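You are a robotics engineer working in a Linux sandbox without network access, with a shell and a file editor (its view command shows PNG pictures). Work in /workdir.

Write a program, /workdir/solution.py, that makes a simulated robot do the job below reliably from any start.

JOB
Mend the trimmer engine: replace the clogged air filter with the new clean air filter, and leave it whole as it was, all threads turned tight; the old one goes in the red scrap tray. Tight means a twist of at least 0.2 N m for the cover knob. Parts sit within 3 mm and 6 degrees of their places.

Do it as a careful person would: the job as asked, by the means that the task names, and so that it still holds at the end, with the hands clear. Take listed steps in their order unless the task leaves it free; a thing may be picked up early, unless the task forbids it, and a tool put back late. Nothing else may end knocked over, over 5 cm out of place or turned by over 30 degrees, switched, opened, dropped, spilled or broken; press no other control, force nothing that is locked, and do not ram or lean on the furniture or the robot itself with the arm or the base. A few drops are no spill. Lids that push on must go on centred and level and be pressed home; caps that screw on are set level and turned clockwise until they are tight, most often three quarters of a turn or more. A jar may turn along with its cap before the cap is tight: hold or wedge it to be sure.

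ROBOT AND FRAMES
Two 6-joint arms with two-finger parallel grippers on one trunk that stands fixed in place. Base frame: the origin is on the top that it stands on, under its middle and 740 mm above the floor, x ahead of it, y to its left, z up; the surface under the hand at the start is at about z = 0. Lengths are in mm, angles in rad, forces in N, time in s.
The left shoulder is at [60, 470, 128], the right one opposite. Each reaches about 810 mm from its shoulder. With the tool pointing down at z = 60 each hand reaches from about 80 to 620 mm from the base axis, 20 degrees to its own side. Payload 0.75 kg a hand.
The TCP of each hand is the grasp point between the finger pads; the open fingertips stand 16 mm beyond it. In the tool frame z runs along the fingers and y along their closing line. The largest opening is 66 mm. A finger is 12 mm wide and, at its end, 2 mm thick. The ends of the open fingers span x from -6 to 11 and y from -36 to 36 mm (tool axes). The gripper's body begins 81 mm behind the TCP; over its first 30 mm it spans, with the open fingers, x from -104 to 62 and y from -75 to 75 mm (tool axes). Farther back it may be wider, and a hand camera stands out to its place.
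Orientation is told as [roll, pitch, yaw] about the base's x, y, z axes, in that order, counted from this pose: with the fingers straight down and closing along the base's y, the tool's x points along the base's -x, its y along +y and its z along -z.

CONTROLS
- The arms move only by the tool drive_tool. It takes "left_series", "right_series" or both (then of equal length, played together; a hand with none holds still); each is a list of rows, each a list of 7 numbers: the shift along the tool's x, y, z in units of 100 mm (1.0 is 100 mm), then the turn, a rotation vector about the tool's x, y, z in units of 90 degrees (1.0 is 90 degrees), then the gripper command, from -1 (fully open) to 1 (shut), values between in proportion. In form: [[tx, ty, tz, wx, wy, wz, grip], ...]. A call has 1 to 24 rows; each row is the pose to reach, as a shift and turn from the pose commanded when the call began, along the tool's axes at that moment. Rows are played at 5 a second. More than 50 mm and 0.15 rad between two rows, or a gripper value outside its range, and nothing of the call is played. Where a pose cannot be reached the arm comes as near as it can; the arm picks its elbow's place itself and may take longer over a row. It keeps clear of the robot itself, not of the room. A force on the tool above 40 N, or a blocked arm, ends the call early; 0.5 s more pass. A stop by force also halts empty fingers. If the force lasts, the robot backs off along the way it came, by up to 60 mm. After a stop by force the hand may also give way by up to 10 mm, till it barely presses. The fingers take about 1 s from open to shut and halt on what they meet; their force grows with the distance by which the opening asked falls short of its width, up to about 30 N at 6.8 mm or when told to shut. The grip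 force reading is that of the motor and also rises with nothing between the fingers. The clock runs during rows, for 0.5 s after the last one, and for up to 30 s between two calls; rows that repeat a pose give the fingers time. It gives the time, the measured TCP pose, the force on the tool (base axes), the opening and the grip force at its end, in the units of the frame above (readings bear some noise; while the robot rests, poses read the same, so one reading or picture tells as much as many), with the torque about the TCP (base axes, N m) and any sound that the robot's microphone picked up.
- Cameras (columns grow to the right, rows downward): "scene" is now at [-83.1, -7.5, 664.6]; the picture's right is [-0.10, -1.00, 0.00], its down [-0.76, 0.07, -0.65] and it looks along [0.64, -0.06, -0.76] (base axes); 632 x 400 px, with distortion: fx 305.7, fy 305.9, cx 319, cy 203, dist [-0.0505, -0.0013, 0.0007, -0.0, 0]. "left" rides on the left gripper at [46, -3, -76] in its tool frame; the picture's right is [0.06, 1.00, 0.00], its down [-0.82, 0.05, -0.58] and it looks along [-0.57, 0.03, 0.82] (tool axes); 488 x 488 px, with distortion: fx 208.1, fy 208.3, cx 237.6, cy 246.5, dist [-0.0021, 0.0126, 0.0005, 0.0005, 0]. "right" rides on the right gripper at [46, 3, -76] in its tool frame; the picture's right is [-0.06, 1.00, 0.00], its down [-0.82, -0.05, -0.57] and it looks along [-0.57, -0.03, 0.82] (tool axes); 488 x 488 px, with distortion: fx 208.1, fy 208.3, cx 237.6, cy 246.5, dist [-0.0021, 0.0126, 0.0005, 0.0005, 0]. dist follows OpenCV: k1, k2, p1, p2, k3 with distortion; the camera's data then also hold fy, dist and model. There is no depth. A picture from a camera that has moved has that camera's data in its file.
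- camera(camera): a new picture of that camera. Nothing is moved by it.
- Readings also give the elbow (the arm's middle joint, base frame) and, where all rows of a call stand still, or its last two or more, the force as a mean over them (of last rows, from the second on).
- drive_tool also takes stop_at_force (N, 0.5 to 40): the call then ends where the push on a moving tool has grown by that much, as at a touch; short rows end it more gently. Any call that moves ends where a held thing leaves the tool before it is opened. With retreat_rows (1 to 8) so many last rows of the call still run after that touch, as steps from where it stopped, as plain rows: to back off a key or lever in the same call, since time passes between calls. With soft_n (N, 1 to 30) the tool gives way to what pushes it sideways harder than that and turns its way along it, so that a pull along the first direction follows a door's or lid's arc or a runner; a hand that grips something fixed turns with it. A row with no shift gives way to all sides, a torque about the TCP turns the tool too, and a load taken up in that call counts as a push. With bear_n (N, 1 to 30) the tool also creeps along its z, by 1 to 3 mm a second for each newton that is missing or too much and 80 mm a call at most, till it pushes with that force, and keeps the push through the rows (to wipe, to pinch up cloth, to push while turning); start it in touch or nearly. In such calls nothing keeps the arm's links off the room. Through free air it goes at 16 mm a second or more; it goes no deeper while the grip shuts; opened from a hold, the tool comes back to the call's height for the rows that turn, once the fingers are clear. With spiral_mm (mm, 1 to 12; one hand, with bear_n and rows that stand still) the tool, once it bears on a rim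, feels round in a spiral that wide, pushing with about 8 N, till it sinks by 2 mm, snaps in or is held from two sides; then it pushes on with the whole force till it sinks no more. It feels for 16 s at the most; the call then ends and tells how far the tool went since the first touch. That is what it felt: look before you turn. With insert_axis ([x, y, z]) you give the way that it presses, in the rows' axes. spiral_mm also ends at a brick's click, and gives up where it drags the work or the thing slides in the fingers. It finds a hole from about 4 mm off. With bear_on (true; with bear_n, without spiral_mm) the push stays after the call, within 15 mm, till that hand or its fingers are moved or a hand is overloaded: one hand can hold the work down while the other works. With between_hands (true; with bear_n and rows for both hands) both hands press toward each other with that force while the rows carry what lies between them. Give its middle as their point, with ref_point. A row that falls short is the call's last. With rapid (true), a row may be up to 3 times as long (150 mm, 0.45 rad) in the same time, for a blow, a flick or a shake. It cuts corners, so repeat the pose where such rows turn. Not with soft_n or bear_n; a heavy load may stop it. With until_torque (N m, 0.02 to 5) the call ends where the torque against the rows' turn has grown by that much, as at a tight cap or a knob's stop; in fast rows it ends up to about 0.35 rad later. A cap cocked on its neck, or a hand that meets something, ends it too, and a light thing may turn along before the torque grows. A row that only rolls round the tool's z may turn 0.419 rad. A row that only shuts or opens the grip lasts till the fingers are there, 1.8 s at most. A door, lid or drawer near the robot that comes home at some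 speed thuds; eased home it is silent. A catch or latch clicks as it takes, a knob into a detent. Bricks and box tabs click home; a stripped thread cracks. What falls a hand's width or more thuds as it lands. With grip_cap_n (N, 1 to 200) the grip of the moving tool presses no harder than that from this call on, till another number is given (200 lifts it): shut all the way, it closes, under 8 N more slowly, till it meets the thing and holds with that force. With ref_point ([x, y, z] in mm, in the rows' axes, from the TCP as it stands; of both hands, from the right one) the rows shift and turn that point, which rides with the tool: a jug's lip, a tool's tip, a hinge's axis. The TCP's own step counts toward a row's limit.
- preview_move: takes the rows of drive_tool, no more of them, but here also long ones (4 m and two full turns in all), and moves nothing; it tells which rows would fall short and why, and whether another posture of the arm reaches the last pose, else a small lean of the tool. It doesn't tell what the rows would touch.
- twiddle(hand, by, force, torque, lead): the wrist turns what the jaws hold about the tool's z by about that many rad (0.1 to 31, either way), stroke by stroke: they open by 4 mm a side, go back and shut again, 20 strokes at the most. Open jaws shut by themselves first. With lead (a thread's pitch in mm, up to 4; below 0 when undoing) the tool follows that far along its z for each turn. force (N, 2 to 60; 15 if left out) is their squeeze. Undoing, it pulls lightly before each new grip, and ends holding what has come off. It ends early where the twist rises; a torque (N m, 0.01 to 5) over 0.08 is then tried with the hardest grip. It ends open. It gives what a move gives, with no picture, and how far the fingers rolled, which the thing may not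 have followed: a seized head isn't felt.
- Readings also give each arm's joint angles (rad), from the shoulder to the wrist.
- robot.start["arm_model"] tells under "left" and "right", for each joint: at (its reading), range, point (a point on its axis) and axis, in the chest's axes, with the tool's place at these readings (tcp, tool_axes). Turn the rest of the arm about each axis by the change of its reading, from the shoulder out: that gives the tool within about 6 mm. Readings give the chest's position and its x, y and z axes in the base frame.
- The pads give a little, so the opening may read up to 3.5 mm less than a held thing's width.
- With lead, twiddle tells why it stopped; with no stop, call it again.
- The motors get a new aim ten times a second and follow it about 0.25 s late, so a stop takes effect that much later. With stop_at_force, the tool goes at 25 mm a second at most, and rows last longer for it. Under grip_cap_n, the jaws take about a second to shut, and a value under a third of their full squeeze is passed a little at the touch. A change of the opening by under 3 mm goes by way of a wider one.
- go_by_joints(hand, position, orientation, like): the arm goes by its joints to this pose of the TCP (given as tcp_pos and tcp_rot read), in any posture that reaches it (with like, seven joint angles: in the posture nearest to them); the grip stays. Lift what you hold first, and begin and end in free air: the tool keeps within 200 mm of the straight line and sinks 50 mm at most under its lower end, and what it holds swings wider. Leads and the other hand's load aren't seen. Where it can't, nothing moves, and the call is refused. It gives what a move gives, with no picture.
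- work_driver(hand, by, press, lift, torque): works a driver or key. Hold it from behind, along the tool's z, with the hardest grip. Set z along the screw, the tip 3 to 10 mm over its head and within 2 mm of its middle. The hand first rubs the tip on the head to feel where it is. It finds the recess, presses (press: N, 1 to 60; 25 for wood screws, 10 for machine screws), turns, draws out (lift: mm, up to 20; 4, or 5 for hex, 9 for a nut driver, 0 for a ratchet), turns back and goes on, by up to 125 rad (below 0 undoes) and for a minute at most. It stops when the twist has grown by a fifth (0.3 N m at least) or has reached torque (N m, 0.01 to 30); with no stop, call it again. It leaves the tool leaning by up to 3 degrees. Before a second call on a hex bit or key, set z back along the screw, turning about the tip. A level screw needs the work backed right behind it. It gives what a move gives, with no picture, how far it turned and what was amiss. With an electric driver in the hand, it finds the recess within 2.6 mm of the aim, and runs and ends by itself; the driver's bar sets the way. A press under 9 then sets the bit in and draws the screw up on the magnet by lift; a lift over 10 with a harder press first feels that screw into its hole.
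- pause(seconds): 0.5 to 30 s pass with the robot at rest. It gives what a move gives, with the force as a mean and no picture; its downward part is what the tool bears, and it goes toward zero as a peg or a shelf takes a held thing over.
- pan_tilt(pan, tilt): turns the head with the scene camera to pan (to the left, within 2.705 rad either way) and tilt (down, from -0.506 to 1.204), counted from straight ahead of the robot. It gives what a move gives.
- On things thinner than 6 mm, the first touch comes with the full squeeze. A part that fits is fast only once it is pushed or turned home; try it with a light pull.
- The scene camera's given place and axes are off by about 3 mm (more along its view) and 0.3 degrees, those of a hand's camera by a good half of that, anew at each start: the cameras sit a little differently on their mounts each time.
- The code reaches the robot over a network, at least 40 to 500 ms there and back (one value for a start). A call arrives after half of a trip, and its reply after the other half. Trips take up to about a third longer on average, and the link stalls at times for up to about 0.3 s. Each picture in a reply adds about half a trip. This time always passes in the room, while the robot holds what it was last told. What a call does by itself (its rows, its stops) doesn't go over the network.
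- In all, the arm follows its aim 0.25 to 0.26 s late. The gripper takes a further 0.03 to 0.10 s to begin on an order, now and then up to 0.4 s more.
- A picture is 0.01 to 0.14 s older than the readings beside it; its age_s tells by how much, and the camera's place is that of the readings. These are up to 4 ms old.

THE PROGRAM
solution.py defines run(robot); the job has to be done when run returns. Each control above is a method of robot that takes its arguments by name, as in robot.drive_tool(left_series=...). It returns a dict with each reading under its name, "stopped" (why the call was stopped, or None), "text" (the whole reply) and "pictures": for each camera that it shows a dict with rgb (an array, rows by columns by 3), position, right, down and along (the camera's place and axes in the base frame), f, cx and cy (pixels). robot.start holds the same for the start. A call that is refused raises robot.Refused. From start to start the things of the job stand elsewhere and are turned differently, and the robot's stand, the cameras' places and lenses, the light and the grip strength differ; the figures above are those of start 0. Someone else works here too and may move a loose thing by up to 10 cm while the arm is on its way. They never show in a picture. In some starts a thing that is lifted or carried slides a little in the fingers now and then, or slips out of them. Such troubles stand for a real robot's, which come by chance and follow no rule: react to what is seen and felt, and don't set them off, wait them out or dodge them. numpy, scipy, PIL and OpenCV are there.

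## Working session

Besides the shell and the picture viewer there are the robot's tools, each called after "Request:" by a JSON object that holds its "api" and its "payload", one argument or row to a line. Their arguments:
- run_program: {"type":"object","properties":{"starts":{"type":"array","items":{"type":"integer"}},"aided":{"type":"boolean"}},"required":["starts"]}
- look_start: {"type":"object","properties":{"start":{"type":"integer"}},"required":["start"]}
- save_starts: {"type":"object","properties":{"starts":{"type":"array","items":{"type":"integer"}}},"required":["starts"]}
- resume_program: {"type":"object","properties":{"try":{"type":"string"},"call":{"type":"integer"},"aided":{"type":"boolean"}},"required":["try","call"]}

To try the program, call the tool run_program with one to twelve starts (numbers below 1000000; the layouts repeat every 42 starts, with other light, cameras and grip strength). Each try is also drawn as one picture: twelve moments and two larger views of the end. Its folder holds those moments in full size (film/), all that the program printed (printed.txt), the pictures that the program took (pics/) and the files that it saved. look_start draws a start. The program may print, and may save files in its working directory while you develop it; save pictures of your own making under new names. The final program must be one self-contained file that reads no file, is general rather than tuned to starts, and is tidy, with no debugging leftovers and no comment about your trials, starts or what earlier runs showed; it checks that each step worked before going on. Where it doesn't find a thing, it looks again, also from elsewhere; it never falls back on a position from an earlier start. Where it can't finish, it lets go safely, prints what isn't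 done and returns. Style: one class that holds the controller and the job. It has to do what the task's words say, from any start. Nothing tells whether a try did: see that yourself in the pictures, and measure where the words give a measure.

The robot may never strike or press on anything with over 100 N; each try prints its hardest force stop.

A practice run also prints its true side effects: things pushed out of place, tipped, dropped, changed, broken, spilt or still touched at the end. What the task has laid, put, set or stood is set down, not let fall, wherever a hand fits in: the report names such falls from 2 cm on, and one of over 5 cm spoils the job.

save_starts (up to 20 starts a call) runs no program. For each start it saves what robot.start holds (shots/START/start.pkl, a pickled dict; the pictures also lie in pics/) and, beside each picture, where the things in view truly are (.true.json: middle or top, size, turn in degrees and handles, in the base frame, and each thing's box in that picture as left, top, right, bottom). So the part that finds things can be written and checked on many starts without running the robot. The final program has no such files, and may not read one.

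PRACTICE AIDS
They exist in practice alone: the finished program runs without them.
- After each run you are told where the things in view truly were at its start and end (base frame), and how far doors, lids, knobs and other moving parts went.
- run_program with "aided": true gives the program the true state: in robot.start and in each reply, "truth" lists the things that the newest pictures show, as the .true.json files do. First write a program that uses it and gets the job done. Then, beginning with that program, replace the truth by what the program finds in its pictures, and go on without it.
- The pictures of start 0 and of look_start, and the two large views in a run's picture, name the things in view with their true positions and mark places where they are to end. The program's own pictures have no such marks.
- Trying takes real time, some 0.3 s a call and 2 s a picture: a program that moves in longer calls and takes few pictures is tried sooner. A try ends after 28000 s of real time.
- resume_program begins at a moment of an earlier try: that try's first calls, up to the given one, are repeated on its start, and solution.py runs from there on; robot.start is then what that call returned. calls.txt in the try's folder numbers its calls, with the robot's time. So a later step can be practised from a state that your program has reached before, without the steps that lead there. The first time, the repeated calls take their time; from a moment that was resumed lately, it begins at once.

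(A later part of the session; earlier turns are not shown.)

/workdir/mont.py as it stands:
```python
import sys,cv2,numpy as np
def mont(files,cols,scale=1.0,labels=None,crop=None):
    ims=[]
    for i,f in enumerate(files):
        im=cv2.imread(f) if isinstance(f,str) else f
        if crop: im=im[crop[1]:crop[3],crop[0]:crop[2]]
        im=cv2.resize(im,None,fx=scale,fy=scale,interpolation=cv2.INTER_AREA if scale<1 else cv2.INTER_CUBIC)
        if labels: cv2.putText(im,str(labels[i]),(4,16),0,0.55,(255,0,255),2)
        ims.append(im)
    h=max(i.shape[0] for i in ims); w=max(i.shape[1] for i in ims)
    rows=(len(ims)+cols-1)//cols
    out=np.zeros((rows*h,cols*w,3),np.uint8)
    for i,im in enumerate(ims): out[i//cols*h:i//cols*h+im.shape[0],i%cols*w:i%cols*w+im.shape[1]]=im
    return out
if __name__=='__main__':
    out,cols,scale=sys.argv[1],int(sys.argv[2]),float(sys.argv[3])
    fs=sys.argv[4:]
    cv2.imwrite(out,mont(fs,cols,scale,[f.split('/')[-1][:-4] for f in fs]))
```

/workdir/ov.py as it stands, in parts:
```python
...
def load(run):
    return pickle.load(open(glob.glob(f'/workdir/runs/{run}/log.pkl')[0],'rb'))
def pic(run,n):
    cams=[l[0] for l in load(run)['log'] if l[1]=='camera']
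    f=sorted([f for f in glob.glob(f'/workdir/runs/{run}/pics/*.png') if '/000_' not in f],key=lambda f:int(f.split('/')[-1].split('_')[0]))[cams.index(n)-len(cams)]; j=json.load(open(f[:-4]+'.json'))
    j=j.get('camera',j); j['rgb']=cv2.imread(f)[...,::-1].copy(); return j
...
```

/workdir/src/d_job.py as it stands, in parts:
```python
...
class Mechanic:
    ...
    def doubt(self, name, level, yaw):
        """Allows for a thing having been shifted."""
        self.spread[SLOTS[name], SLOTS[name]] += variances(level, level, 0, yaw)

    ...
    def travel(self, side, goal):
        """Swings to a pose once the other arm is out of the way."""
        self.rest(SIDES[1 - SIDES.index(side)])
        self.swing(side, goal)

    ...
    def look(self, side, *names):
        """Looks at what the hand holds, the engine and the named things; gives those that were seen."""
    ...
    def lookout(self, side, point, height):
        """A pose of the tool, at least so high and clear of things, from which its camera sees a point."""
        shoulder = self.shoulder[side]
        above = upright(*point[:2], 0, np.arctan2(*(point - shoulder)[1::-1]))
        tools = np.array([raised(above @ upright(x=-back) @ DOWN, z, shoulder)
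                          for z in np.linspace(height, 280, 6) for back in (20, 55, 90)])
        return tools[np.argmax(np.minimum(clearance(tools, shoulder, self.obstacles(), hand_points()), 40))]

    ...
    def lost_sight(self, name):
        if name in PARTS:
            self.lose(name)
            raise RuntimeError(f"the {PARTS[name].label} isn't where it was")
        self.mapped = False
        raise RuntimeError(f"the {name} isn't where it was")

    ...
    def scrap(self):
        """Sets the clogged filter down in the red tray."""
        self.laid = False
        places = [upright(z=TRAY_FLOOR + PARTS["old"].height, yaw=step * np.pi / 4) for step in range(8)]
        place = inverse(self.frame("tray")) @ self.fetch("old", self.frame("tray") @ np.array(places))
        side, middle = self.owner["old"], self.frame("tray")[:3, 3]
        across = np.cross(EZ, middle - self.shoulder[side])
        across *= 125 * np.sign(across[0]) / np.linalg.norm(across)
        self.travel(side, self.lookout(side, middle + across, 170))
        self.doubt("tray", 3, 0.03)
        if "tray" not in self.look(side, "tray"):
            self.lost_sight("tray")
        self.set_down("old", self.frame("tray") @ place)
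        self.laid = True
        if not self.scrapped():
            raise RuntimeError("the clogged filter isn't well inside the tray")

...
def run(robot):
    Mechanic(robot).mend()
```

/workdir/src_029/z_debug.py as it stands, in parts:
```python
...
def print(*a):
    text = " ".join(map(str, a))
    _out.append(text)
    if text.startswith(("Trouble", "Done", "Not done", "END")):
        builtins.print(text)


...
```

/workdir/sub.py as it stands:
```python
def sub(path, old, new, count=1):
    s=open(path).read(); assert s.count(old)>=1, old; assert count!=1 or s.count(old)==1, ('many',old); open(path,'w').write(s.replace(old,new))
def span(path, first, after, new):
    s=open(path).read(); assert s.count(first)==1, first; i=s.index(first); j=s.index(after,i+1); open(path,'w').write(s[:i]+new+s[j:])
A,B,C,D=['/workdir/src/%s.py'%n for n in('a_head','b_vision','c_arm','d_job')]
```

Request:
{"api": "run_program", "payload": {
  "starts": [142,144,148,151,152,153,154,155,156,157,158,159],
  "aided": true
}}

```text
start 142: the program ran to its end; ended at 533 s after 316 calls; force stops 0; side effects: none; picture: runs/032_start142/film.png
truly, at the start (base frame, mm): trimmer engine middle [175.0, -18.0, 99.0], turned -78.0 degrees; clean air filter middle [252.0, 244.0, 15.0], turned -172.0 degrees; filter cover middle [166.0, 34.0, 157.0], turned -78.0 degrees; cover knob middle [166.0, 34.0, 186.0], turned -78.0 degrees; scrap tray top [221.0, -319.0, 4.0], turned -71.0 degrees; blue spares tray middle [288.0, 254.0, 6.0], turned -67.0 degrees; red scrap tray middle [221.0, -319.0, 6.0], turned -71.0 degrees; engine leaflet middle [488.0, -344.0, 133.0], turned -88.0 degrees
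truly, at the end (base frame, mm): trimmer engine middle [174.0, -18.0, 99.0], turned -78.0 degrees; filter cover middle [166.0, 35.0, 157.0], turned -79.0 degrees; cover knob middle [166.0, 34.0, 191.0], turned -114.0 degrees; clogged air filter middle [217.0, -324.0, 15.0], turned -71.0 degrees; scrap tray top [221.0, -319.0, 4.0], turned -71.0 degrees; red scrap tray middle [221.0, -319.0, 6.0], turned -71.0 degrees; engine leaflet middle [488.0, -344.0, 133.0], turned -88.0 degrees; blue spares tray middle [288.0, 254.0, 6.0], turned -67.0 degrees; blue t-shirt middle [346.0, 646.0, 2.0], its own corners (two of the hem, then the upper outer ends) [[179.0, 415.0, 2.0], [512.0, 415.0, 2.0], [598.0, 761.0, 3.0], [93.0, 761.0, 3.0]], the middle of its top edge [346.0, 849.0, 2.0], 100% lying open
Trouble when trying to lay the cover aside: the cover was let go at [  4.  36. 150.]
Done search cover n85-89 5s true [-0. -7. 19.] 0 est engine 8.0 1.0
Trouble when trying to put the clogged filter in the red tray: the old was let go at [ 37.  13. 141.]
Done search old n128-131 9s true [-3. -7. 11.] 0 est engine 8.0 1.0
Trouble when trying to fit the clean filter: the new was let go at [ -1.  -1. 110.]
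Done search new n171-177 11s true [-125.  116. -114.] 0 est table 7.0 0.0
Trouble when trying to fit the cover: the cover was let go at [  5.  33. 121.]
Done search cover n225-234 23s true [ -73.  338. -118.] 180 est table 6.0 180.0
Done search cover n252-256 10s true [-138.   41. -112.] 7 est perch 7.0 7.0
Done: the clean filter is in and the knob is tight.
END t 532.6 calls 316 cpu 96

start 144: the program ran to its end; ended at 596 s after 357 calls; force stops 0; side effects: none; picture: runs/032_start144/film.png
truly, at the start (base frame, mm): trimmer engine middle [300.0, 24.0, 99.0], turned -92.0 degrees; clean air filter middle [296.0, 204.0, 11.0], turned -19.0 degrees; filter cover middle [304.0, 77.0, 157.0], turned -92.0 degrees; cover knob middle [304.0, 77.0, 186.0], turned -92.0 degrees; scrap tray top [261.0, -247.0, 4.0], turned -78.0 degrees; red scrap tray middle [261.0, -247.0, 6.0], turned -78.0 degrees; blue spares tray middle [332.0, 375.0, 6.0], turned -58.0 degrees; engine leaflet middle [525.0, -271.0, 133.0], turned -92.0 degrees
truly, at the end (base frame, mm): trimmer engine middle [300.0, 24.0, 99.0], turned -92.0 degrees; filter cover middle [304.0, 78.0, 157.0], turned 88.0 degrees; cover knob middle [305.0, 77.0, 191.0], turned 175.0 degrees; clogged air filter middle [256.0, -247.0, 15.0], turned 57.0 degrees; scrap tray top [261.0, -247.0, 4.0], turned -78.0 degrees; blue spares tray middle [332.0, 375.0, 6.0], turned -58.0 degrees; red scrap tray middle [261.0, -247.0, 6.0], turned -78.0 degrees; engine leaflet middle [525.0, -271.0, 133.0], turned -92.0 degrees; blue t-shirt middle [346.0, 746.0, 2.0], its own corners (two of the hem, then the upper outer ends) [[179.0, 515.0, 2.0], [512.0, 515.0, 2.0], [598.0, 861.0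, 3.0], [94.0, 861.0, 3.0]], the middle of its top edge [346.0, 949.0, 2.0], 100% lying open
Trouble when trying to lay the cover aside: the cover was let go at [ -8.  16. 155.]
Done search cover n105-107 2s true [ 1. -2. 19.] 0 est engine 2.0 0.0
Trouble when trying to fit the clean filter: the new was let go at [-152.   59.   13.]
Done search new n186-192 10s true [-160.   54. -127.] 0 est table 3.0 0.0
Trouble when trying to fit the clean filter: the clean filter isn't where it was
Done search new n198-202 6s true [-140.  -38. -127.] 0 est table 2.0 0.0
Trouble when trying to fit the cover: the cover was let go at [-12.  28. 147.]
Done search cover n248-257 18s true [-171.  232. -119.] 180 est table 3.0 180.0
Done search cover n290-294 9s true [ -64. -231. -119.] 0 est table 4.0 0.0
Done: the clean filter is in and the knob is tight.
END t 595.8 calls 357 cpu 109

start 148: the program ran to its end; ended at 744 s after 301 calls; force stops 13, the hardest at 60 N; side effects: none; picture: runs/032_start148/film.png
truly, at the start (base frame, mm): trimmer engine middle [258.0, 32.0, 99.0], turned -82.0 degrees; clean air filter middle [247.0, 302.0, 15.0], turned -90.0 degrees; filter cover middle [253.0, 85.0, 157.0], turned -82.0 degrees; cover knob middle [253.0, 85.0, 186.0], turned -82.0 degrees; scrap tray top [221.0, -227.0, 4.0], turned -101.0 degrees; blue spares tray middle [287.0, 292.0, 6.0], turned -56.0 degrees; red scrap tray middle [221.0, -227.0, 6.0], turned -101.0 degrees; engine leaflet middle [506.0, -288.0, 133.0], turned -93.0 degrees
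truly, at the end (base frame, mm): trimmer engine middle [259.0, 33.0, 99.0], turned -81.0 degrees; clean air filter middle [247.0, 302.0, 15.0], turned -90.0 degrees; filter cover middle [288.0, 93.0, 166.0], turned -90.0 degrees; cover knob middle [453.0, 290.0, 10.0], turned 67.0 degrees; clogged air filter middle [252.0, 86.0, 149.0], turned -81.0 degrees; scrap tray top [221.0, -227.0, 4.0], turned -101.0 degrees; blue spares tray middle [287.0, 292.0, 6.0], turned -56.0 degrees; engine leaflet middle [506.0, -288.0, 133.0], turned -93.0 degrees; red scrap tray middle [221.0, -227.0, 6.0], turned -101.0 degrees; blue t-shirt middle [346.0, 746.0, 2.0], its own corners (two of the hem, then the upper outer ends) [[179.0, 515.0, 2.0], [512.0, 515.0, 2.0], [598.0, 861.0, 3.0], [94.0, 861.0, 3.0]], the middle of its top edge [346.0, 949.0, 2.0], 100% lying open
Trouble when trying to lay the cover aside: the cover was let go at [ -8.  79. 152.]
Done search cover n92-131 171s true [ 6. 37. 27.] 40 est perch 1.0 47.0
Trouble when trying to turn the cover over: the cover was let go at [-30. 124. 129.]
Done search cover n146-181 146s true [-13.  28.  36.] 27 est perch 2.0 25.0
Trouble when trying to lay the cover aside: the cover isn't where it was
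Done search cover n191-194 6s true [-0. 39. 28.] 29 est engine 39.0 1.0
Trouble when trying to lay the cover aside: the hand doesn't come to rest over the cover
Trouble when trying to lay the cover aside: the hand doesn't come to rest over the cover
Trouble when trying to lay the cover aside: the hand doesn't come to rest over the cover
Trouble when trying to lay the cover aside: the hand doesn't come to rest over the cover
Trouble when trying to lay the cover aside: the hand doesn't come to rest over the cover
Not done: lay the cover aside; put the clogged filter in the red tray; fit the clean filter; fit the cover; start the knob on its thread; tighten the knob; check the red tray
END t 743.8 calls 301 cpu 249

start 151: the program ran to its end; ended at 597 s after 340 calls; force stops 0; side effects: none; picture: runs/032_start151/film.png
truly, at the start (base frame, mm): trimmer engine middle [158.0, -6.0, 99.0], turned -90.0 degrees; clean air filter middle [302.0, 153.0, 11.0], turned -111.0 degrees; filter cover middle [159.0, 47.0, 157.0], turned -90.0 degrees; cover knob middle [159.0, 47.0, 186.0], turned -90.0 degrees; scrap tray top [214.0, -233.0, 4.0], turned -98.0 degrees; red scrap tray middle [214.0, -233.0, 6.0], turned -98.0 degrees; engine leaflet middle [490.0, -242.0, 133.0], turned -83.0 degrees; blue spares tray middle [280.0, 319.0, 6.0], turned -73.0 degrees
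truly, at the end (base frame, mm): trimmer engine middle [158.0, -6.0, 99.0], turned -90.0 degrees; filter cover middle [160.0, 47.0, 157.0], turned -90.0 degrees; cover knob middle [159.0, 47.0, 192.0], turned 103.0 degrees; clogged air filter middle [217.0, -231.0, 15.0], turned 171.0 degrees; scrap tray top [214.0, -233.0, 4.0], turned -99.0 degrees; blue spares tray middle [280.0, 319.0, 6.0], turned -73.0 degrees; red scrap tray middle [214.0, -233.0, 6.0], turned -99.0 degrees; engine leaflet middle [490.0, -242.0, 133.0], turned -83.0 degrees; blue t-shirt middle [346.0, 696.0, 2.0], its own corners (two of the hem, then the upper outer ends) [[179.0, 465.0, 2.0], [512.0, 465.0, 2.0], [598.0, 811.0, 3.0], [94.0, 811.0, 3.0]], the middle of its top edge [346.0, 899.0, 2.0], 100% lying open
Trouble when trying to lay the knob aside: the knob was let go at [-236.  291.  -86.]
Done search knob n71-75 4s true [-228.  295. -128.] 0 est table 7.0 0.0
Trouble when trying to lay the cover aside: the cover was let go at [ -7.  36. 153.]
Done search cover n88-90 3s true [ 4. -1. 19.] 0 est engine 4.0 0.0
Trouble when trying to put the clogged filter in the red tray: the old was let go at [217. 133. 138.]
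Done search old n125-142 53s true [ 174.  120. -127.] 0 est table 5.0 0.0
Trouble when trying to fit the cover: the cover was let go at [ -7.  34. 150.]
Done search cover n219-225 10s true [ -44.  134. -120.] 180 est table 5.0 180.0
Done search cover n245-249 10s true [  17.  177. -120.] 0 est table 5.0 0.0
Trouble when trying to start the knob on its thread: the knob isn't where it was
Done search knob n291-295 5s true [-296.  239. -129.] 0 est table 6.0 0.0
Trouble when trying to start the knob on its thread: the knob was let go at [-29.  53. 109.]
Done search knob n310-317 11s true [ -69.  115. -129.] 0 est table 4.0 0.0
Done: the clean filter is in and the knob is tight.
END t 597.3 calls 340 cpu 132

start 152: the program ran to its end; ended at 965 s after 373 calls; force stops 15, the hardest at 56 N; side effects: engine clogged was dropped, not set down; picture: runs/032_start152/film.png
truly, at the start (base frame, mm): trimmer engine middle [247.0, -39.0, 99.0], turned -102.0 degrees; clean air filter middle [280.0, 211.0, 15.0], turned -58.0 degrees; filter cover middle [260.0, 13.0, 157.0], turned -102.0 degrees; cover knob middle [260.0, 13.0, 186.0], turned -102.0 degrees; scrap tray top [199.0, -314.0, 4.0], turned -61.0 degrees; engine leaflet middle [489.0, -276.0, 133.0], turned -84.0 degrees; blue spares tray middle [279.0, 251.0, 6.0], turned -56.0 degrees; red scrap tray middle [199.0, -314.0, 6.0], turned -61.0 degrees
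truly, at the end (base frame, mm): trimmer engine middle [249.0, -40.0, 99.0], turned -102.0 degrees; clean air filter middle [280.0, 211.0, 15.0], turned -58.0 degrees; filter cover middle [457.0, 312.0, 19.0], turned 159.0 degrees; cover knob middle [261.0, 78.0, 10.0], turned 27.0 degrees; clogged air filter middle [268.0, -31.0, 161.0], turned -102.0 degrees; scrap tray top [199.0, -314.0, 4.0], turned -61.0 degrees; red scrap tray middle [199.0, -314.0, 6.0], turned -61.0 degrees; engine leaflet middle [489.0, -276.0, 133.0], turned -84.0 degrees; blue spares tray middle [279.0, 251.0, 6.0], turned -56.0 degrees; blue t-shirt middle [346.0, 646.0, 2.0], its own corners (two of the hem, then the upper outer ends) [[179.0, 415.0, 2.0], [512.0, 415.0, 2.0], [598.0, 761.0, 3.0], [94.0, 761.0, 3.0]], the middle of its top edge [346.0, 849.0, 2.0], 100% lying open
Trouble when trying to lay the knob aside: the knob was let go at [-267.  109.  140.]
Done search knob n72-81 17s true [ -62.  -15. -128.] 0 est perch 227.0 74.0
Trouble when trying to turn the knob over: the knob isn't where it was
Done search knob n85-89 5s true [ -63.  -16. -128.] 0 est table 125.0 0.0
Trouble when trying to lay the cover aside: the cover was let go at [-74.  51. 154.]
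Done search cover n102-138 146s true [-19.  -5.  34.] 38 est perch 12.0 33.0
Trouble when trying to lay the cover aside: the fingers didn't close on the cover
Done search cover n161-193 134s true [-18.   2.  34.] 39 est perch 11.0 34.0
Trouble when trying to lay the cover aside: the hand doesn't come to rest over the cover
Trouble when trying to turn the cover over: the hand doesn't come to rest over the cover
Trouble when trying to turn the cover over: the cover isn't where it was
Done search cover n272-281 24s true [-145. -206. -119.] 180 est table 5.0 180.0
Trouble when trying to turn the cover over: the cover was let go at [-270.  130.  -36.]
Done search cover n292-296 8s true [-132.   73. -120.] 180 est table 2.0 180.0
Done search cover n319-324 12s true [-334.  129. -119.] 0 est table 1.0 0.0
Trouble when trying to put the clogged filter in the red tray: the old was let go at [ 89.  68. 142.]
Done search old n339-373 119s true [39. 16. 23.] 63 est NONE
Trouble when trying to find the clogged filter: the clogged filter isn't to be seen
Done: the clean filter is in and the knob is tight.
END t 965.0 calls 373 cpu 395

start 153: the program ran to its end; ended at 476 s after 180 calls; force stops 0; side effects: none; picture: runs/032_start153/film.png
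truly, at the start (base frame, mm): trimmer engine middle [181.0, 54.0, 99.0], turned -72.0 degrees; clean air filter middle [256.0, 319.0, 15.0], turned -24.0 degrees; filter cover middle [167.0, 105.0, 157.0], turned -72.0 degrees; cover knob middle [167.0, 105.0, 186.0], turned -72.0 degrees; scrap tray top [200.0, -244.0, 4.0], turned -113.0 degrees; blue spares tray middle [275.0, 349.0, 6.0], turned -78.0 degrees; engine leaflet middle [484.0, -249.0, 133.0], turned -93.0 degrees; red scrap tray middle [200.0, -244.0, 6.0], turned -113.0 degrees
truly, at the end (base frame, mm): trimmer engine middle [181.0, 55.0, 99.0], turned -73.0 degrees; clean air filter middle [256.0, 319.0, 15.0], turned -24.0 degrees; filter cover middle [169.0, 88.0, 172.0], turned -86.0 degrees; cover knob middle [426.0, 291.0, 10.0], turned 80.0 degrees; clogged air filter middle [166.0, 107.0, 149.0], turned -73.0 degrees; scrap tray top [200.0, -244.0, 4.0], turned -113.0 degrees; blue spares tray middle [275.0, 349.0, 6.0], turned -78.0 degrees; red scrap tray middle [200.0, -244.0, 6.0], turned -113.0 degrees; engine leaflet middle [484.0, -249.0, 133.0], turned -93.0 degrees
Trouble when trying to lay the cover aside: the cover was let go at [ 14.  51. 153.]
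Done search cover n87-124 150s true [20. -1. 33.] 38 est perch 6.0 35.0
Trouble when trying to lay the cover aside: the cover had to be pushed free first
Done search cover n145-180 135s true [18. -8. 34.] 38 est perch 3.0 36.0
Trouble when trying to lay the cover aside: there is no way to carry the cover
Trouble when trying to lay the cover aside: there is no way to carry the cover
Trouble when trying to lay the cover aside: there is no way to carry the cover
Trouble when trying to lay the cover aside: there is no way to carry the cover
Trouble when trying to lay the cover aside: there is no way to carry the cover
Not done: lay the cover aside; put the clogged filter in the red tray; fit the clean filter; fit the cover; start the knob on its thread; tighten the knob; check the red tray
END t 476.2 calls 180 cpu 228

start 154: the program ran to its end; ended at 416 s after 234 calls; force stops 0; side effects: none; picture: runs/032_start154/film.png
truly, at the start (base frame, mm): trimmer engine middle [236.0, 81.0, 99.0], turned -85.0 degrees; clean air filter middle [347.0, 336.0, 15.0], turned -71.0 degrees; filter cover middle [233.0, 134.0, 157.0], turned -85.0 degrees; cover knob middle [233.0, 134.0, 186.0], turned -85.0 degrees; scrap tray top [206.0, -181.0, 4.0], turned -86.0 degrees; blue spares tray middle [347.0, 336.0, 6.0], turned -71.0 degrees; engine leaflet middle [529.0, -224.0, 133.0], turned -91.0 degrees; red scrap tray middle [206.0, -181.0, 6.0], turned -86.0 degrees
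truly, at the end (base frame, mm): trimmer engine middle [236.0, 82.0, 99.0], turned -85.0 degrees; filter cover middle [234.0, 135.0, 157.0], turned -85.0 degrees; cover knob middle [233.0, 135.0, 191.0], turned -167.0 degrees; clogged air filter middle [205.0, -176.0, 15.0], turned -131.0 degrees; scrap tray top [206.0, -181.0, 4.0], turned -86.0 degrees; blue spares tray middle [347.0, 336.0, 6.0], turned -71.0 degrees; red scrap tray middle [206.0, -181.0, 6.0], turned -86.0 degrees; engine leaflet middle [529.0, -224.0, 133.0], turned -91.0 degrees; blue t-shirt middle [346.0, 746.0, 2.0], its own corners (two of the hem, then the upper outer ends) [[179.0, 515.0, 2.0], [512.0, 515.0, 2.0], [598.0, 861.0, 3.0], [94.0, 861.0, 3.0]], the middle of its top edge [346.0, 949.0, 2.0], 100% lying open
Trouble when trying to put the clogged filter in the red tray: the tray isn't where it was
Trouble when trying to put the clogged filter in the red tray: the tray isn't where it was
Trouble when trying to put the clogged filter in the red tray: the tray isn't where it was
Trouble when trying to fit the clean filter: the new was let go at [-0.  1. 66.]
Done search new n165-167 3s true [ 1. -2. 11.] 0 est engine 3.0 0.0
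Trouble when trying to fit the cover: the cover was let go at [-1.  0. 77.]
Done search cover n184-186 3s true [ 2. -3. 19.] 0 est engine 4.0 0.0
Trouble when trying to start the knob on its thread: the knob was let go at [-12. 106. 104.]
Done search knob n201-207 10s true [ -25.  149. -128.] 0 est table 4.0 0.0
Done: the clean filter is in and the knob is tight.
END t 415.5 calls 234 cpu 64

start 155: the program ran to its end; ended at 306 s after 127 calls; force stops 0; side effects: engine clogged was dropped, not set down; picture: runs/032_start155/film.png
truly, at the start (base frame, mm): trimmer engine middle [199.0, 57.0, 99.0], turned -102.0 degrees; clean air filter middle [349.0, 286.0, 15.0], turned -126.0 degrees; filter cover middle [212.0, 108.0, 157.0], turned -102.0 degrees; cover knob middle [212.0, 108.0, 186.0], turned -102.0 degrees; scrap tray top [272.0, -299.0, 4.0], turned -83.0 degrees; blue spares tray middle [326.0, 312.0, 6.0], turned -82.0 degrees; engine leaflet middle [518.0, -328.0, 133.0], turned -94.0 degrees; red scrap tray middle [272.0, -299.0, 6.0], turned -83.0 degrees
truly, at the end (base frame, mm): trimmer engine middle [198.0, 58.0, 99.0], turned -101.0 degrees; clean air filter middle [349.0, 286.0, 15.0], turned -126.0 degrees; filter cover middle [467.0, 179.0, 19.0], turned -157.0 degrees; cover knob middle [467.0, 282.0, 10.0], turned 36.0 degrees; clogged air filter middle [340.0, 63.0, 11.0], turned 158.0 degrees; scrap tray top [272.0, -299.0, 4.0], turned -83.0 degrees; blue spares tray middle [326.0, 312.0, 6.0], turned -82.0 degrees; red scrap tray middle [272.0, -299.0, 6.0], turned -83.0 degrees; engine leaflet middle [518.0, -328.0, 133.0], turned -94.0 degrees; blue t-shirt middle [346.0, 696.0, 2.0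], its own corners (two of the hem, then the upper outer ends) [[179.0, 465.0, 2.0], [512.0, 465.0, 2.0], [598.0, 811.0, 3.0], [94.0, 811.0, 3.0]], the middle of its top edge [346.0, 899.0, 2.0], 100% lying open
Trouble when trying to put the clogged filter in the red tray: the old was let go at [ 18. 127. 139.]
Done search old n106-112 10s true [  27.  132. -127.] 0 est perch 13.0 177.0
Trouble when trying to turn the clogged filter over: no hand can get at the clogged filter
Trouble when trying to turn the clogged filter over: no hand can get at the clogged filter
Trouble when trying to turn the clogged filter over: no hand can get at the clogged filter
Trouble when trying to turn the clogged filter over: no hand can get at the clogged filter
Trouble when trying to turn the clogged filter over: no hand can get at the clogged filter
Trouble when trying to turn the clogged filter over: no hand can get at the clogged filter
Trouble when trying to turn the clogged filter over: no hand can get at the clogged filter
Not done: turn the clogged filter over; put the clogged filter in the red tray; fit the clean filter; fit the cover; start the knob on its thread; tighten the knob; check the red tray
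END t 305.6 calls 127 cpu 119

start 156: the program ran to its end; ended at 459 s after 277 calls; force stops 0; side effects: none; picture: runs/032_start156/film.png
truly, at the start (base frame, mm): trimmer engine middle [211.0, 48.0, 99.0], turned -133.0 degrees; clean air filter middle [251.0, 363.0, 15.0], turned 100.0 degrees; filter cover middle [248.0, 86.0, 157.0], turned -133.0 degrees; cover knob middle [248.0, 86.0, 186.0], turned -133.0 degrees; scrap tray top [274.0, -265.0, 4.0], turned -97.0 degrees; blue spares tray middle [270.0, 338.0, 6.0], turned -73.0 degrees; red scrap tray middle [274.0, -265.0, 6.0], turned -97.0 degrees; engine leaflet middle [566.0, -286.0, 133.0], turned -95.0 degrees
truly, at the end (base frame, mm): trimmer engine middle [211.0, 48.0, 99.0], turned -132.0 degrees; filter cover middle [248.0, 87.0, 157.0], turned -132.0 degrees; cover knob middle [248.0, 86.0, 191.0], turned 174.0 degrees; clogged air filter middle [267.0, -265.0, 15.0], turned 172.0 degrees; scrap tray top [274.0, -265.0, 4.0], turned -97.0 degrees; blue spares tray middle [270.0, 338.0, 6.0], turned -73.0 degrees; red scrap tray middle [274.0, -265.0, 6.0], turned -97.0 degrees; engine leaflet middle [566.0, -286.0, 133.0], turned -95.0 degrees; blue t-shirt middle [396.0, 696.0, 2.0], its own corners (two of the hem, then the upper outer ends) [[229.0, 465.0, 2.0], [562.0, 465.0, 2.0], [648.0, 811.0, 3.0], [144.0, 811.0, 3.0]], the middle of its top edge [396.0, 899.0, 2.0], 100% lying open
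Trouble when trying to put the clogged filter in the red tray: the old was let go at [ -5. 113. 107.]
Done search old n117-126 20s true [  11.  123. -128.] 0 est table 0.0 0.0
Trouble when trying to fit the cover: the cover was let go at [  2.  -3. 105.]
Done search cover n190-199 20s true [-313.   28. -119.] 180 est table 4.0 180.0
Done search cover n217-221 9s true [-282.   89. -119.] 0 est table 4.0 0.0
Done: the clean filter is in and the knob is tight.
END t 459.3 calls 277 cpu 93

start 157: the program ran to its end; ended at 331 s after 152 calls; force stops 0; side effects: engine clogged was dropped, not set down; picture: runs/032_start157/film.png
truly, at the start (base frame, mm): trimmer engine middle [202.0, -35.0, 99.0], turned -56.0 degrees; clean air filter middle [393.0, -71.0, 11.0], turned 176.0 degrees; filter cover middle [174.0, 10.0, 157.0], turned -56.0 degrees; cover knob middle [174.0, 10.0, 186.0], turned -56.0 degrees; scrap tray top [266.0, -345.0, 4.0], turned -114.0 degrees; red scrap tray middle [266.0, -345.0, 6.0], turned -114.0 degrees; blue t-shirt middle [396.0, 646.0, 2.0], its own corners (two of the hem, then the upper outer ends) [[229.0, 415.0, 2.0], [562.0, 415.0, 2.0], [648.0, 761.0, 3.0], [144.0, 761.0, 3.0]], the middle of its top edge [396.0, 849.0, 2.0], 100% lying open; blue spares tray middle [285.0, 263.0, 6.0], turned -75.0 degrees; engine leaflet middle [541.0, -366.0, 133.0], turned -97.0 degrees
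truly, at the end (base frame, mm): trimmer engine middle [201.0, -34.0, 99.0], turned -57.0 degrees; clean air filter middle [393.0, -71.0, 11.0], turned 176.0 degrees; filter cover middle [474.0, 268.0, 19.0], turned 0.0 degrees; cover knob middle [421.0, 290.0, 10.0], turned 86.0 degrees; clogged air filter middle [311.0, -153.0, 11.0], turned -74.0 degrees; scrap tray top [266.0, -345.0, 4.0], turned -114.0 degrees; red scrap tray middle [266.0, -345.0, 6.0], turned -114.0 degrees; blue spares tray middle [285.0, 263.0, 6.0], turned -75.0 degrees; engine leaflet middle [541.0, -366.0, 133.0], turned -97.0 degrees; blue t-shirt middle [396.0, 646.0, 2.0], its own corners (two of the hem, then the upper outer ends) [[229.0, 415.0, 2.0], [562.0, 415.0, 2.0], [648.0, 761.0, 3.0], [144.0, 761.0, 3.0]], the middle of its top edge [396.0, 849.0, 2.0], 100% lying open
Trouble when trying to lay the cover aside: the cover was let go at [ -0. 328.  40.]
Done search cover n97-103 13s true [ -51.  388. -119.] 0 est table 5.0 0.0
Trouble when trying to put the clogged filter in the red tray: the old was let go at [284.  14. 140.]
Done search old n118-126 22s true [ 218.   26. -127.] 0 est table 4.0 0.0
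Trouble when trying to put the clogged filter in the red tray: the clogged filter has left the fingers
Done search old n137-141 6s true [ 212.   21. -127.] 0 est table 3.0 0.0
Trouble when trying to put the clogged filter in the red tray: no hand can get at the clogged filter
Trouble when trying to put the clogged filter in the red tray: no hand can get at the clogged filter
Trouble when trying to put the clogged filter in the red tray: no hand can get at the clogged filter
Trouble when trying to put the clogged filter in the red tray: no hand can get at the clogged filter
Trouble when trying to put the clogged filter in the red tray: no hand can get at the clogged filter
Not done: put the clogged filter in the red tray; fit the clean filter; fit the cover; start the knob on its thread; tighten the knob; check the red tray
END t 331.2 calls 152 cpu 83

start 158: the program ran to its end; ended at 475 s after 176 calls; force stops 0; side effects: none; picture: runs/032_start158/film.png
truly, at the start (base frame, mm): trimmer engine middle [219.0, 37.0, 99.0], turned -49.0 degrees; clean air filter middle [333.0, 274.0, 15.0], turned 82.0 degrees; filter cover middle [186.0, 79.0, 157.0], turned -49.0 degrees; cover knob middle [186.0, 79.0, 186.0], turned -49.0 degrees; scrap tray top [317.0, -220.0, 4.0], turned -104.0 degrees; blue spares tray middle [323.0, 296.0, 6.0], turned -103.0 degrees; red scrap tray middle [317.0, -220.0, 6.0], turned -104.0 degrees; engine leaflet middle [556.0, -248.0, 133.0], turned -90.0 degrees
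truly, at the end (base frame, mm): trimmer engine middle [217.0, 37.0, 99.0], turned -50.0 degrees; clean air filter middle [333.0, 274.0, 15.0], turned 82.0 degrees; filter cover middle [202.0, 67.0, 171.0], turned -69.0 degrees; cover knob middle [468.0, 286.0, 10.0], turned 100.0 degrees; clogged air filter middle [185.0, 80.0, 149.0], turned -50.0 degrees; scrap tray top [317.0, -220.0, 4.0], turned -104.0 degrees; blue spares tray middle [323.0, 296.0, 6.0], turned -103.0 degrees; red scrap tray middle [317.0, -220.0, 6.0], turned -104.0 degrees; engine leaflet middle [556.0, -248.0, 133.0], turned -90.0 degrees; blue t-shirt middle [396.0, 696.0, 2.0], its own corners (two of the hem, then the upper outer ends) [[229.0, 465.0, 2.0], [562.0, 465.0, 2.0], [648.0, 811.0, 3.0], [144.0, 811.0, 3.0]], the middle of its top edge [396.0, 899.0, 2.0], 100% lying open
Trouble when trying to lay the cover aside: the cover was let go at [ 53.  80. 157.]
Done search cover n91-125 148s true [23. 35. 24.] 44 est perch 3.0 41.0
Trouble when trying to turn the cover over: the cover had to be pushed free first
Done search cover n144-176 127s true [22.  7. 33.] 38 est NONE
Trouble when trying to find the cover: the cover isn't to be seen
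Done: the clean filter is in and the knob is tight.
END t 474.8 calls 176 cpu 209

start 159: the program ran to its end; ended at 674 s after 301 calls; force stops 0; side effects: none; picture: runs/032_start159/film.png
truly, at the start (base frame, mm): trimmer engine middle [270.0, -7.0, 99.0], turned -63.0 degrees; clean air filter middle [250.0, 271.0, 15.0], turned 128.0 degrees; filter cover middle [248.0, 41.0, 157.0], turned -63.0 degrees; cover knob middle [248.0, 41.0, 186.0], turned -63.0 degrees; scrap tray top [260.0, -268.0, 4.0], turned -100.0 degrees; red scrap tray middle [260.0, -268.0, 6.0], turned -100.0 degrees; blue spares tray middle [245.0, 300.0, 6.0], turned -106.0 degrees; engine leaflet middle [477.0, -389.0, 133.0], turned -89.0 degrees
truly, at the end (base frame, mm): trimmer engine middle [270.0, -7.0, 99.0], turned -63.0 degrees; filter cover middle [248.0, 42.0, 157.0], turned -63.0 degrees; cover knob middle [248.0, 42.0, 191.0], turned 141.0 degrees; clogged air filter middle [261.0, -272.0, 15.0], turned -100.0 degrees; scrap tray top [260.0, -268.0, 4.0], turned -100.0 degrees; engine leaflet middle [477.0, -389.0, 133.0], turned -89.0 degrees; blue spares tray middle [245.0, 300.0, 6.0], turned -106.0 degrees; red scrap tray middle [260.0, -268.0, 6.0], turned -100.0 degrees; blue t-shirt middle [346.0, 646.0, 2.0], its own corners (two of the hem, then the upper outer ends) [[179.0, 415.0, 2.0], [512.0, 415.0, 2.0], [598.0, 761.0, 3.0], [93.0, 761.0, 3.0]], the middle of its top edge [346.0, 849.0, 2.0], 100% lying open
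Trouble when trying to lay the cover aside: the cover was let go at [ 2.  0. 92.]
Done search cover n96-98 4s true [-6.  1. 19.] 0 est engine 6.0 0.0
Trouble when trying to put the clogged filter in the red tray: the old was let go at [140.   3. 141.]
Done search old n129-167 147s true [59. 12. 57.] 0 est perch 6.0 9.0
Trouble when trying to fit the clean filter: the new was let go at [-137.   87.  109.]
Done search new n207-213 10s true [-170.   92. -117.] 17 est perch 5.0 17.0
Done: the clean filter is in and the knob is tight.
END t 673.4 calls 301 cpu 133
```

```bash
cd /workdir && grep -n "tray/" runs/032_start154/debug.txt | cut -c1-140; grep -h "tray/" runs/0{26,28,29,31,32}_*/debug.txt 2>/dev/null | awk '{print $4}' | sort -n | head -14 | tr '\n' ' '; rm -f v/a.png; python3 ov.py 032_start154 1 3 $(grep "tray/" runs/032_start154/debug.txt | awk '{print substr($1,2)}' | sed -n '1p;3p;4p')
```

```text
157:    p112 tray/ sup 0.95 n 14 strain 1 [ 4.24 -4.83  0.22] [-0.06 -0.03 -0.91]
172:    p118 tray/ sup 0.94 n 14 strain 1 [ 4.54 -4.21  0.47] [-0.1  -0.05 -0.49]
187:    p124 tray/ sup 0.95 n 14 strain 1 [ 4.89 -4.05  0.48] [-0.1  -0.05 -0.28]
202:    p130 tray/ sup 0.95 n 16 strain 1 [ 4.35 -3.76  0.54] [-0.11 -0.05 -0.5 ]
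0.84 0.84 0.85 0.86 0.88 0.89 0.89 0.90 0.91 0.91 0.91 0.92 0.92 0.92 
```

View /workdir/v/a.png

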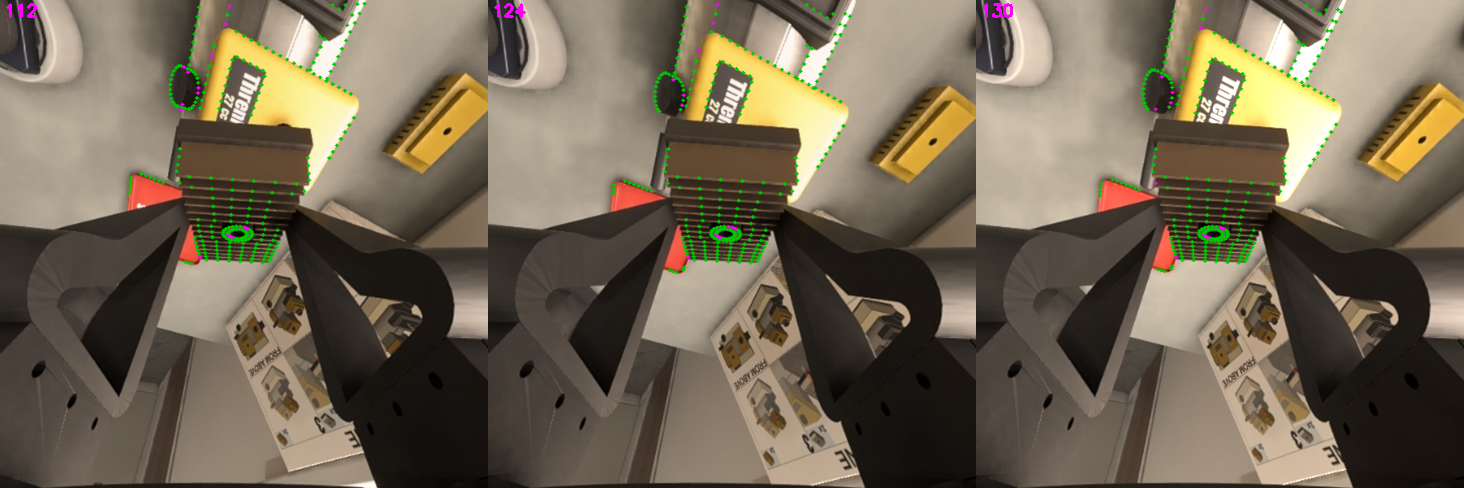

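```bash
cd /workdir && python3 - <<'E'
from sub import *
sub(D,'''        across *= 125 * np.sign(across[0]) / np.linalg.norm(across)
        self.travel(side, self.lookout(side, middle + across, 170))
        self.doubt("tray", 3, 0.03)
        if "tray" not in self.look(side, "tray"):
            self.lost_sight("tray")
''','''        across *= np.sign(across[0]) / np.linalg.norm(across)
        self.doubt("tray", 3, 0.03)
        for aside in (125, 190, -110):
            self.travel(side, self.lookout(side, middle + aside * across, 170))
            if "tray" in self.look(side, "tray"):
                break
        else:
            self.lost_sight("tray")
''')
E
grep -h "tray/" runs/0{28,29,31,32}_*/debug.txt | awk '{print $6}' | sort -n | tr '\n' ' '; echo; grep -A22 "search old" runs/032_start155/debug.txt | grep -v "engine/\|  d1" | cut -c1-260 | head -24; echo; tail -22 runs/032_start157/debug.txt | cut -c1-160 | head -12; rm -f v/a.png; python3 - <<'E'
from ov import *
ims=[]
for run in('032_start155','032_start157'):
    L=load(run); ns=[l[0] for l in L['log'] if l[1]=='camera']
    ims+=[pic(run,n)['rgb'][...,::-1].copy() for n in ns[-2:][-(2 if run[-1]=='5' else 1):]]
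cv2.imwrite('v/a.png',mont(ims,3,1))
E
```

```text
14 14 14 16 21 22 33 35 36 38 38 39 40 40 41 41 42 42 42 42 43 43 44 44 45 45 45 46 46 47 47 48 49 51 52 53 
[search old] n=106 t=190
[visit_stud old] n=106 t=190
    p108 old/engine sup 0.25 n 167 strain 2 [-0.33  0.13 -0.43] [ 0.68 -0.36  5.31]
   places [(0.63, array([342.,  74.]), array([-0., -0., -1.])), (0.62, array([342.,  73.]), array([ 0., -0.,  1.])), (0.59, array([347.,  87.]), array([-0.,  1., -0.])), (0.56, array([326.,  93.]), array([-0., -1.,  0.])), (0.55, array([342.,  79.]), array([-0
[visit old] n=110 t=196
   stances 0.44/172@[-0. -0.  1.] 0.36/194@[-0.  0.  1.] 0.85/130@[ 0. -0. -1.] 0.50/96@[ 0. -0. -1.] 0.61/166@[ 0.  1. -0.] 0.57/38@[ 0.  1. -0.] 0.80/84@[ 0. -1.  0.] 0.56/42@[ 0. -1. -0.] 0.65/91@[-1.  0. -0.] 0.52/123@[-1.  0.  0.] 0.41/47@[ 1.  0. -0.] 0.
   flat 0.74 0.85 6
Done search old n106-112 10s true [  27.  132. -127.] 0 est perch 13.0 177.0
STEP turn the clogged filter over at n=112 t=200 cpu=33 wall=309
[shove old] n=112 t=200
Trouble when trying to turn the clogged filter over: no hand can get at the clogged filter
STEP draw the hands back at n=112 t=200 cpu=45 wall=343
[draw_back ] n=112 t=200
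STEP turn the clogged filter over at n=114 t=218 cpu=45 wall=354
[shove old] n=114 t=218
Trouble when trying to turn the clogged filter over: no hand can get at the clogged filter
STEP draw the hands back at n=114 t=218 cpu=59 wall=402
[draw_back ] n=114 t=218
STEP turn the clogged filter over at n=116 t=234 cpu=59 wall=412
[shove old] n=116 t=234
Trouble when trying to turn the clogged filter over: no hand can get at the clogged filter
STEP draw the hands back at n=116 t=234 cpu=71 wall=454
[draw_back ] n=116 t=234
STEP turn the clogged filter over at n=118 t=248 cpu=71 wall=464

[shove old] n=145 t=305
Trouble when trying to put the clogged filter in the red tray: no hand can get at the clogged filter
STEP draw the hands back at n=145 t=305 cpu=71 wall=552
[draw_back ] n=145 t=305
    d147 t313 r to [ 263. -218.  302.] err [-0.   0.1  0. ] [-0.  0. -0.] F [-3.0, -2.8, -3.6] w 65.8 n 1 
STEP put the clogged filter in the red tray at n=147 t=313 cpu=71 wall=557
[shove old] n=147 t=313
Trouble when trying to put the clogged filter in the red tray: no hand can get at the clogged filter
STEP draw the hands back at n=147 t=313 cpu=77 wall=577
[draw_back ] n=147 t=313
    d149 t321 r to [ 263. -217.  302.] err [0.  0.  0.1] [ 0. -0. -0.] F [-0.9, -2.1, -1.9] w 65.8 n 1 
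STEP put the clogged filter in the red tray at n=149 t=321 cpu=77 wall=580
```

View /workdir/v/a.png

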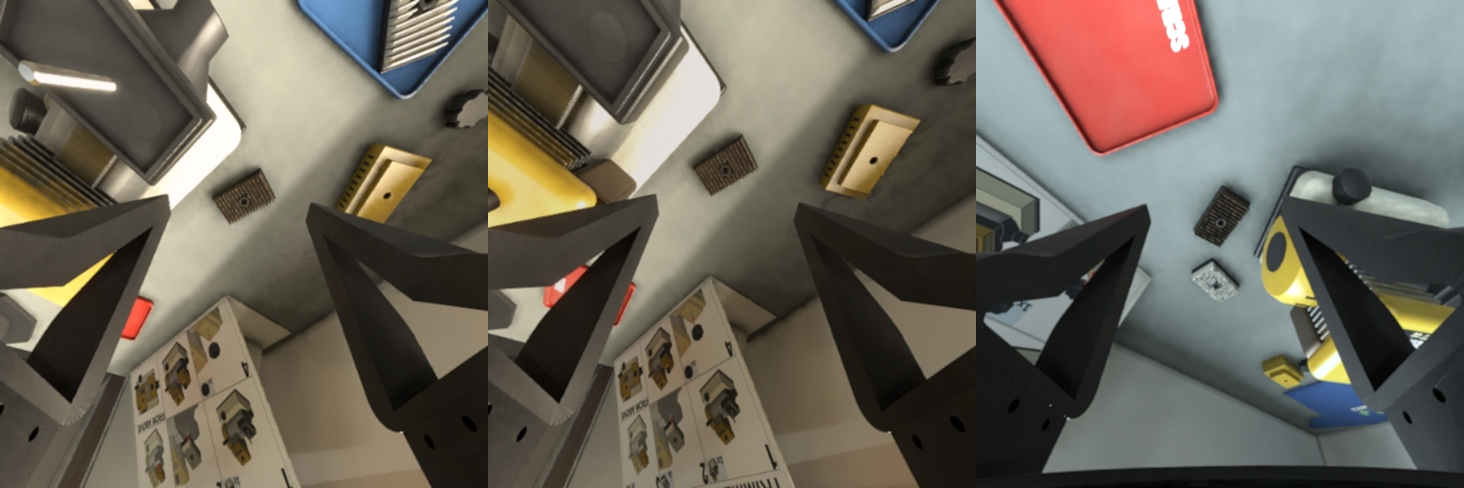

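```bash
cd /workdir && cat > a18.py <<'E'
import glob,pickle,numpy as np,re
tot=0
for d in sorted(glob.glob('runs/0*')):
    try: L=pickle.load(open(d+'/log.pkl','rb'))
    except Exception: continue
    log=L['log']; tot+=1; last={}
    for i,l in enumerate(log):
        n,c,a,r=l
        if c!='drive_tool': continue
        side='left' if 'left_series' in a else 'right'
        if 'grip_cap_n' in a: last[side]=(r['time'],np.array(r[side+'_tcp_pos']),r[side+'_width'])
        if r.get('stopped') and 'left the tool' in r['stopped'] and side in last and a[side+'_series'][-1][6]>0.99:
            t,p,w=last[side]; q=np.array(r[side+'_tcp_pos'])
            print(d[5:],'w%.0f'%w,'dt %.0f'%(r['time']-t),'from z%.0f'%p[2],'dz %.0f'%(q-p)[2],'dxy %.0f'%np.hypot(*(q-p)[:2]),end=' | ')
print(tot)
E
python3 a18.py
```

```text
Traceback (most recent call last):
  File "/workdir/a18.py", line 6, in <module>
    log=L['log']; tot+=1; last={}
        ~^^^^^^^
TypeError: list indices must be integers or slices, not str
```

```bash
cd /workdir && sed -i "s/    log=L\['log'\]; tot+=1/    log=L['log'] if isinstance(L,dict) else []; tot+=bool(log)/" a18.py && python3 a18.py
```

```text
016_start6 w39 dt 6 from z48 dz 216 dxy 3 | 016_start6 w39 dt 6 from z46 dz 215 dxy 3 | 019_start36 w59 dt 4 from z27 dz 37 dxy 1 | 019_start36 w59 dt 4 from z26 dz 183 dxy 5 | 019_start6 w44 dt 6 from z28 dz 195 dxy 1 | 020_start36 w44 dt 5 from z20 dz 212 dxy 5 | 024_start103 w44 dt 6 from z158 dz 116 dxy 61 | 024_start95 w44 dt 3 from z161 dz 57 dxy 0 | 025_start121 w44 dt 4 from z158 dz 56 dxy 1 | 027_start140 w44 dt 5 from z24 dz 182 dxy 42 | 027_start140 w44 dt 5 from z28 dz 188 dxy 2 | 031_start213 w59 dt 3 from z28 dz 36 dxy 0 | 031_start217 w59 dt 4 from z165 dz 57 dxy 1 | 032_start157 w47 dt 5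 from z29 dz 92 dxy 119 | 120
```

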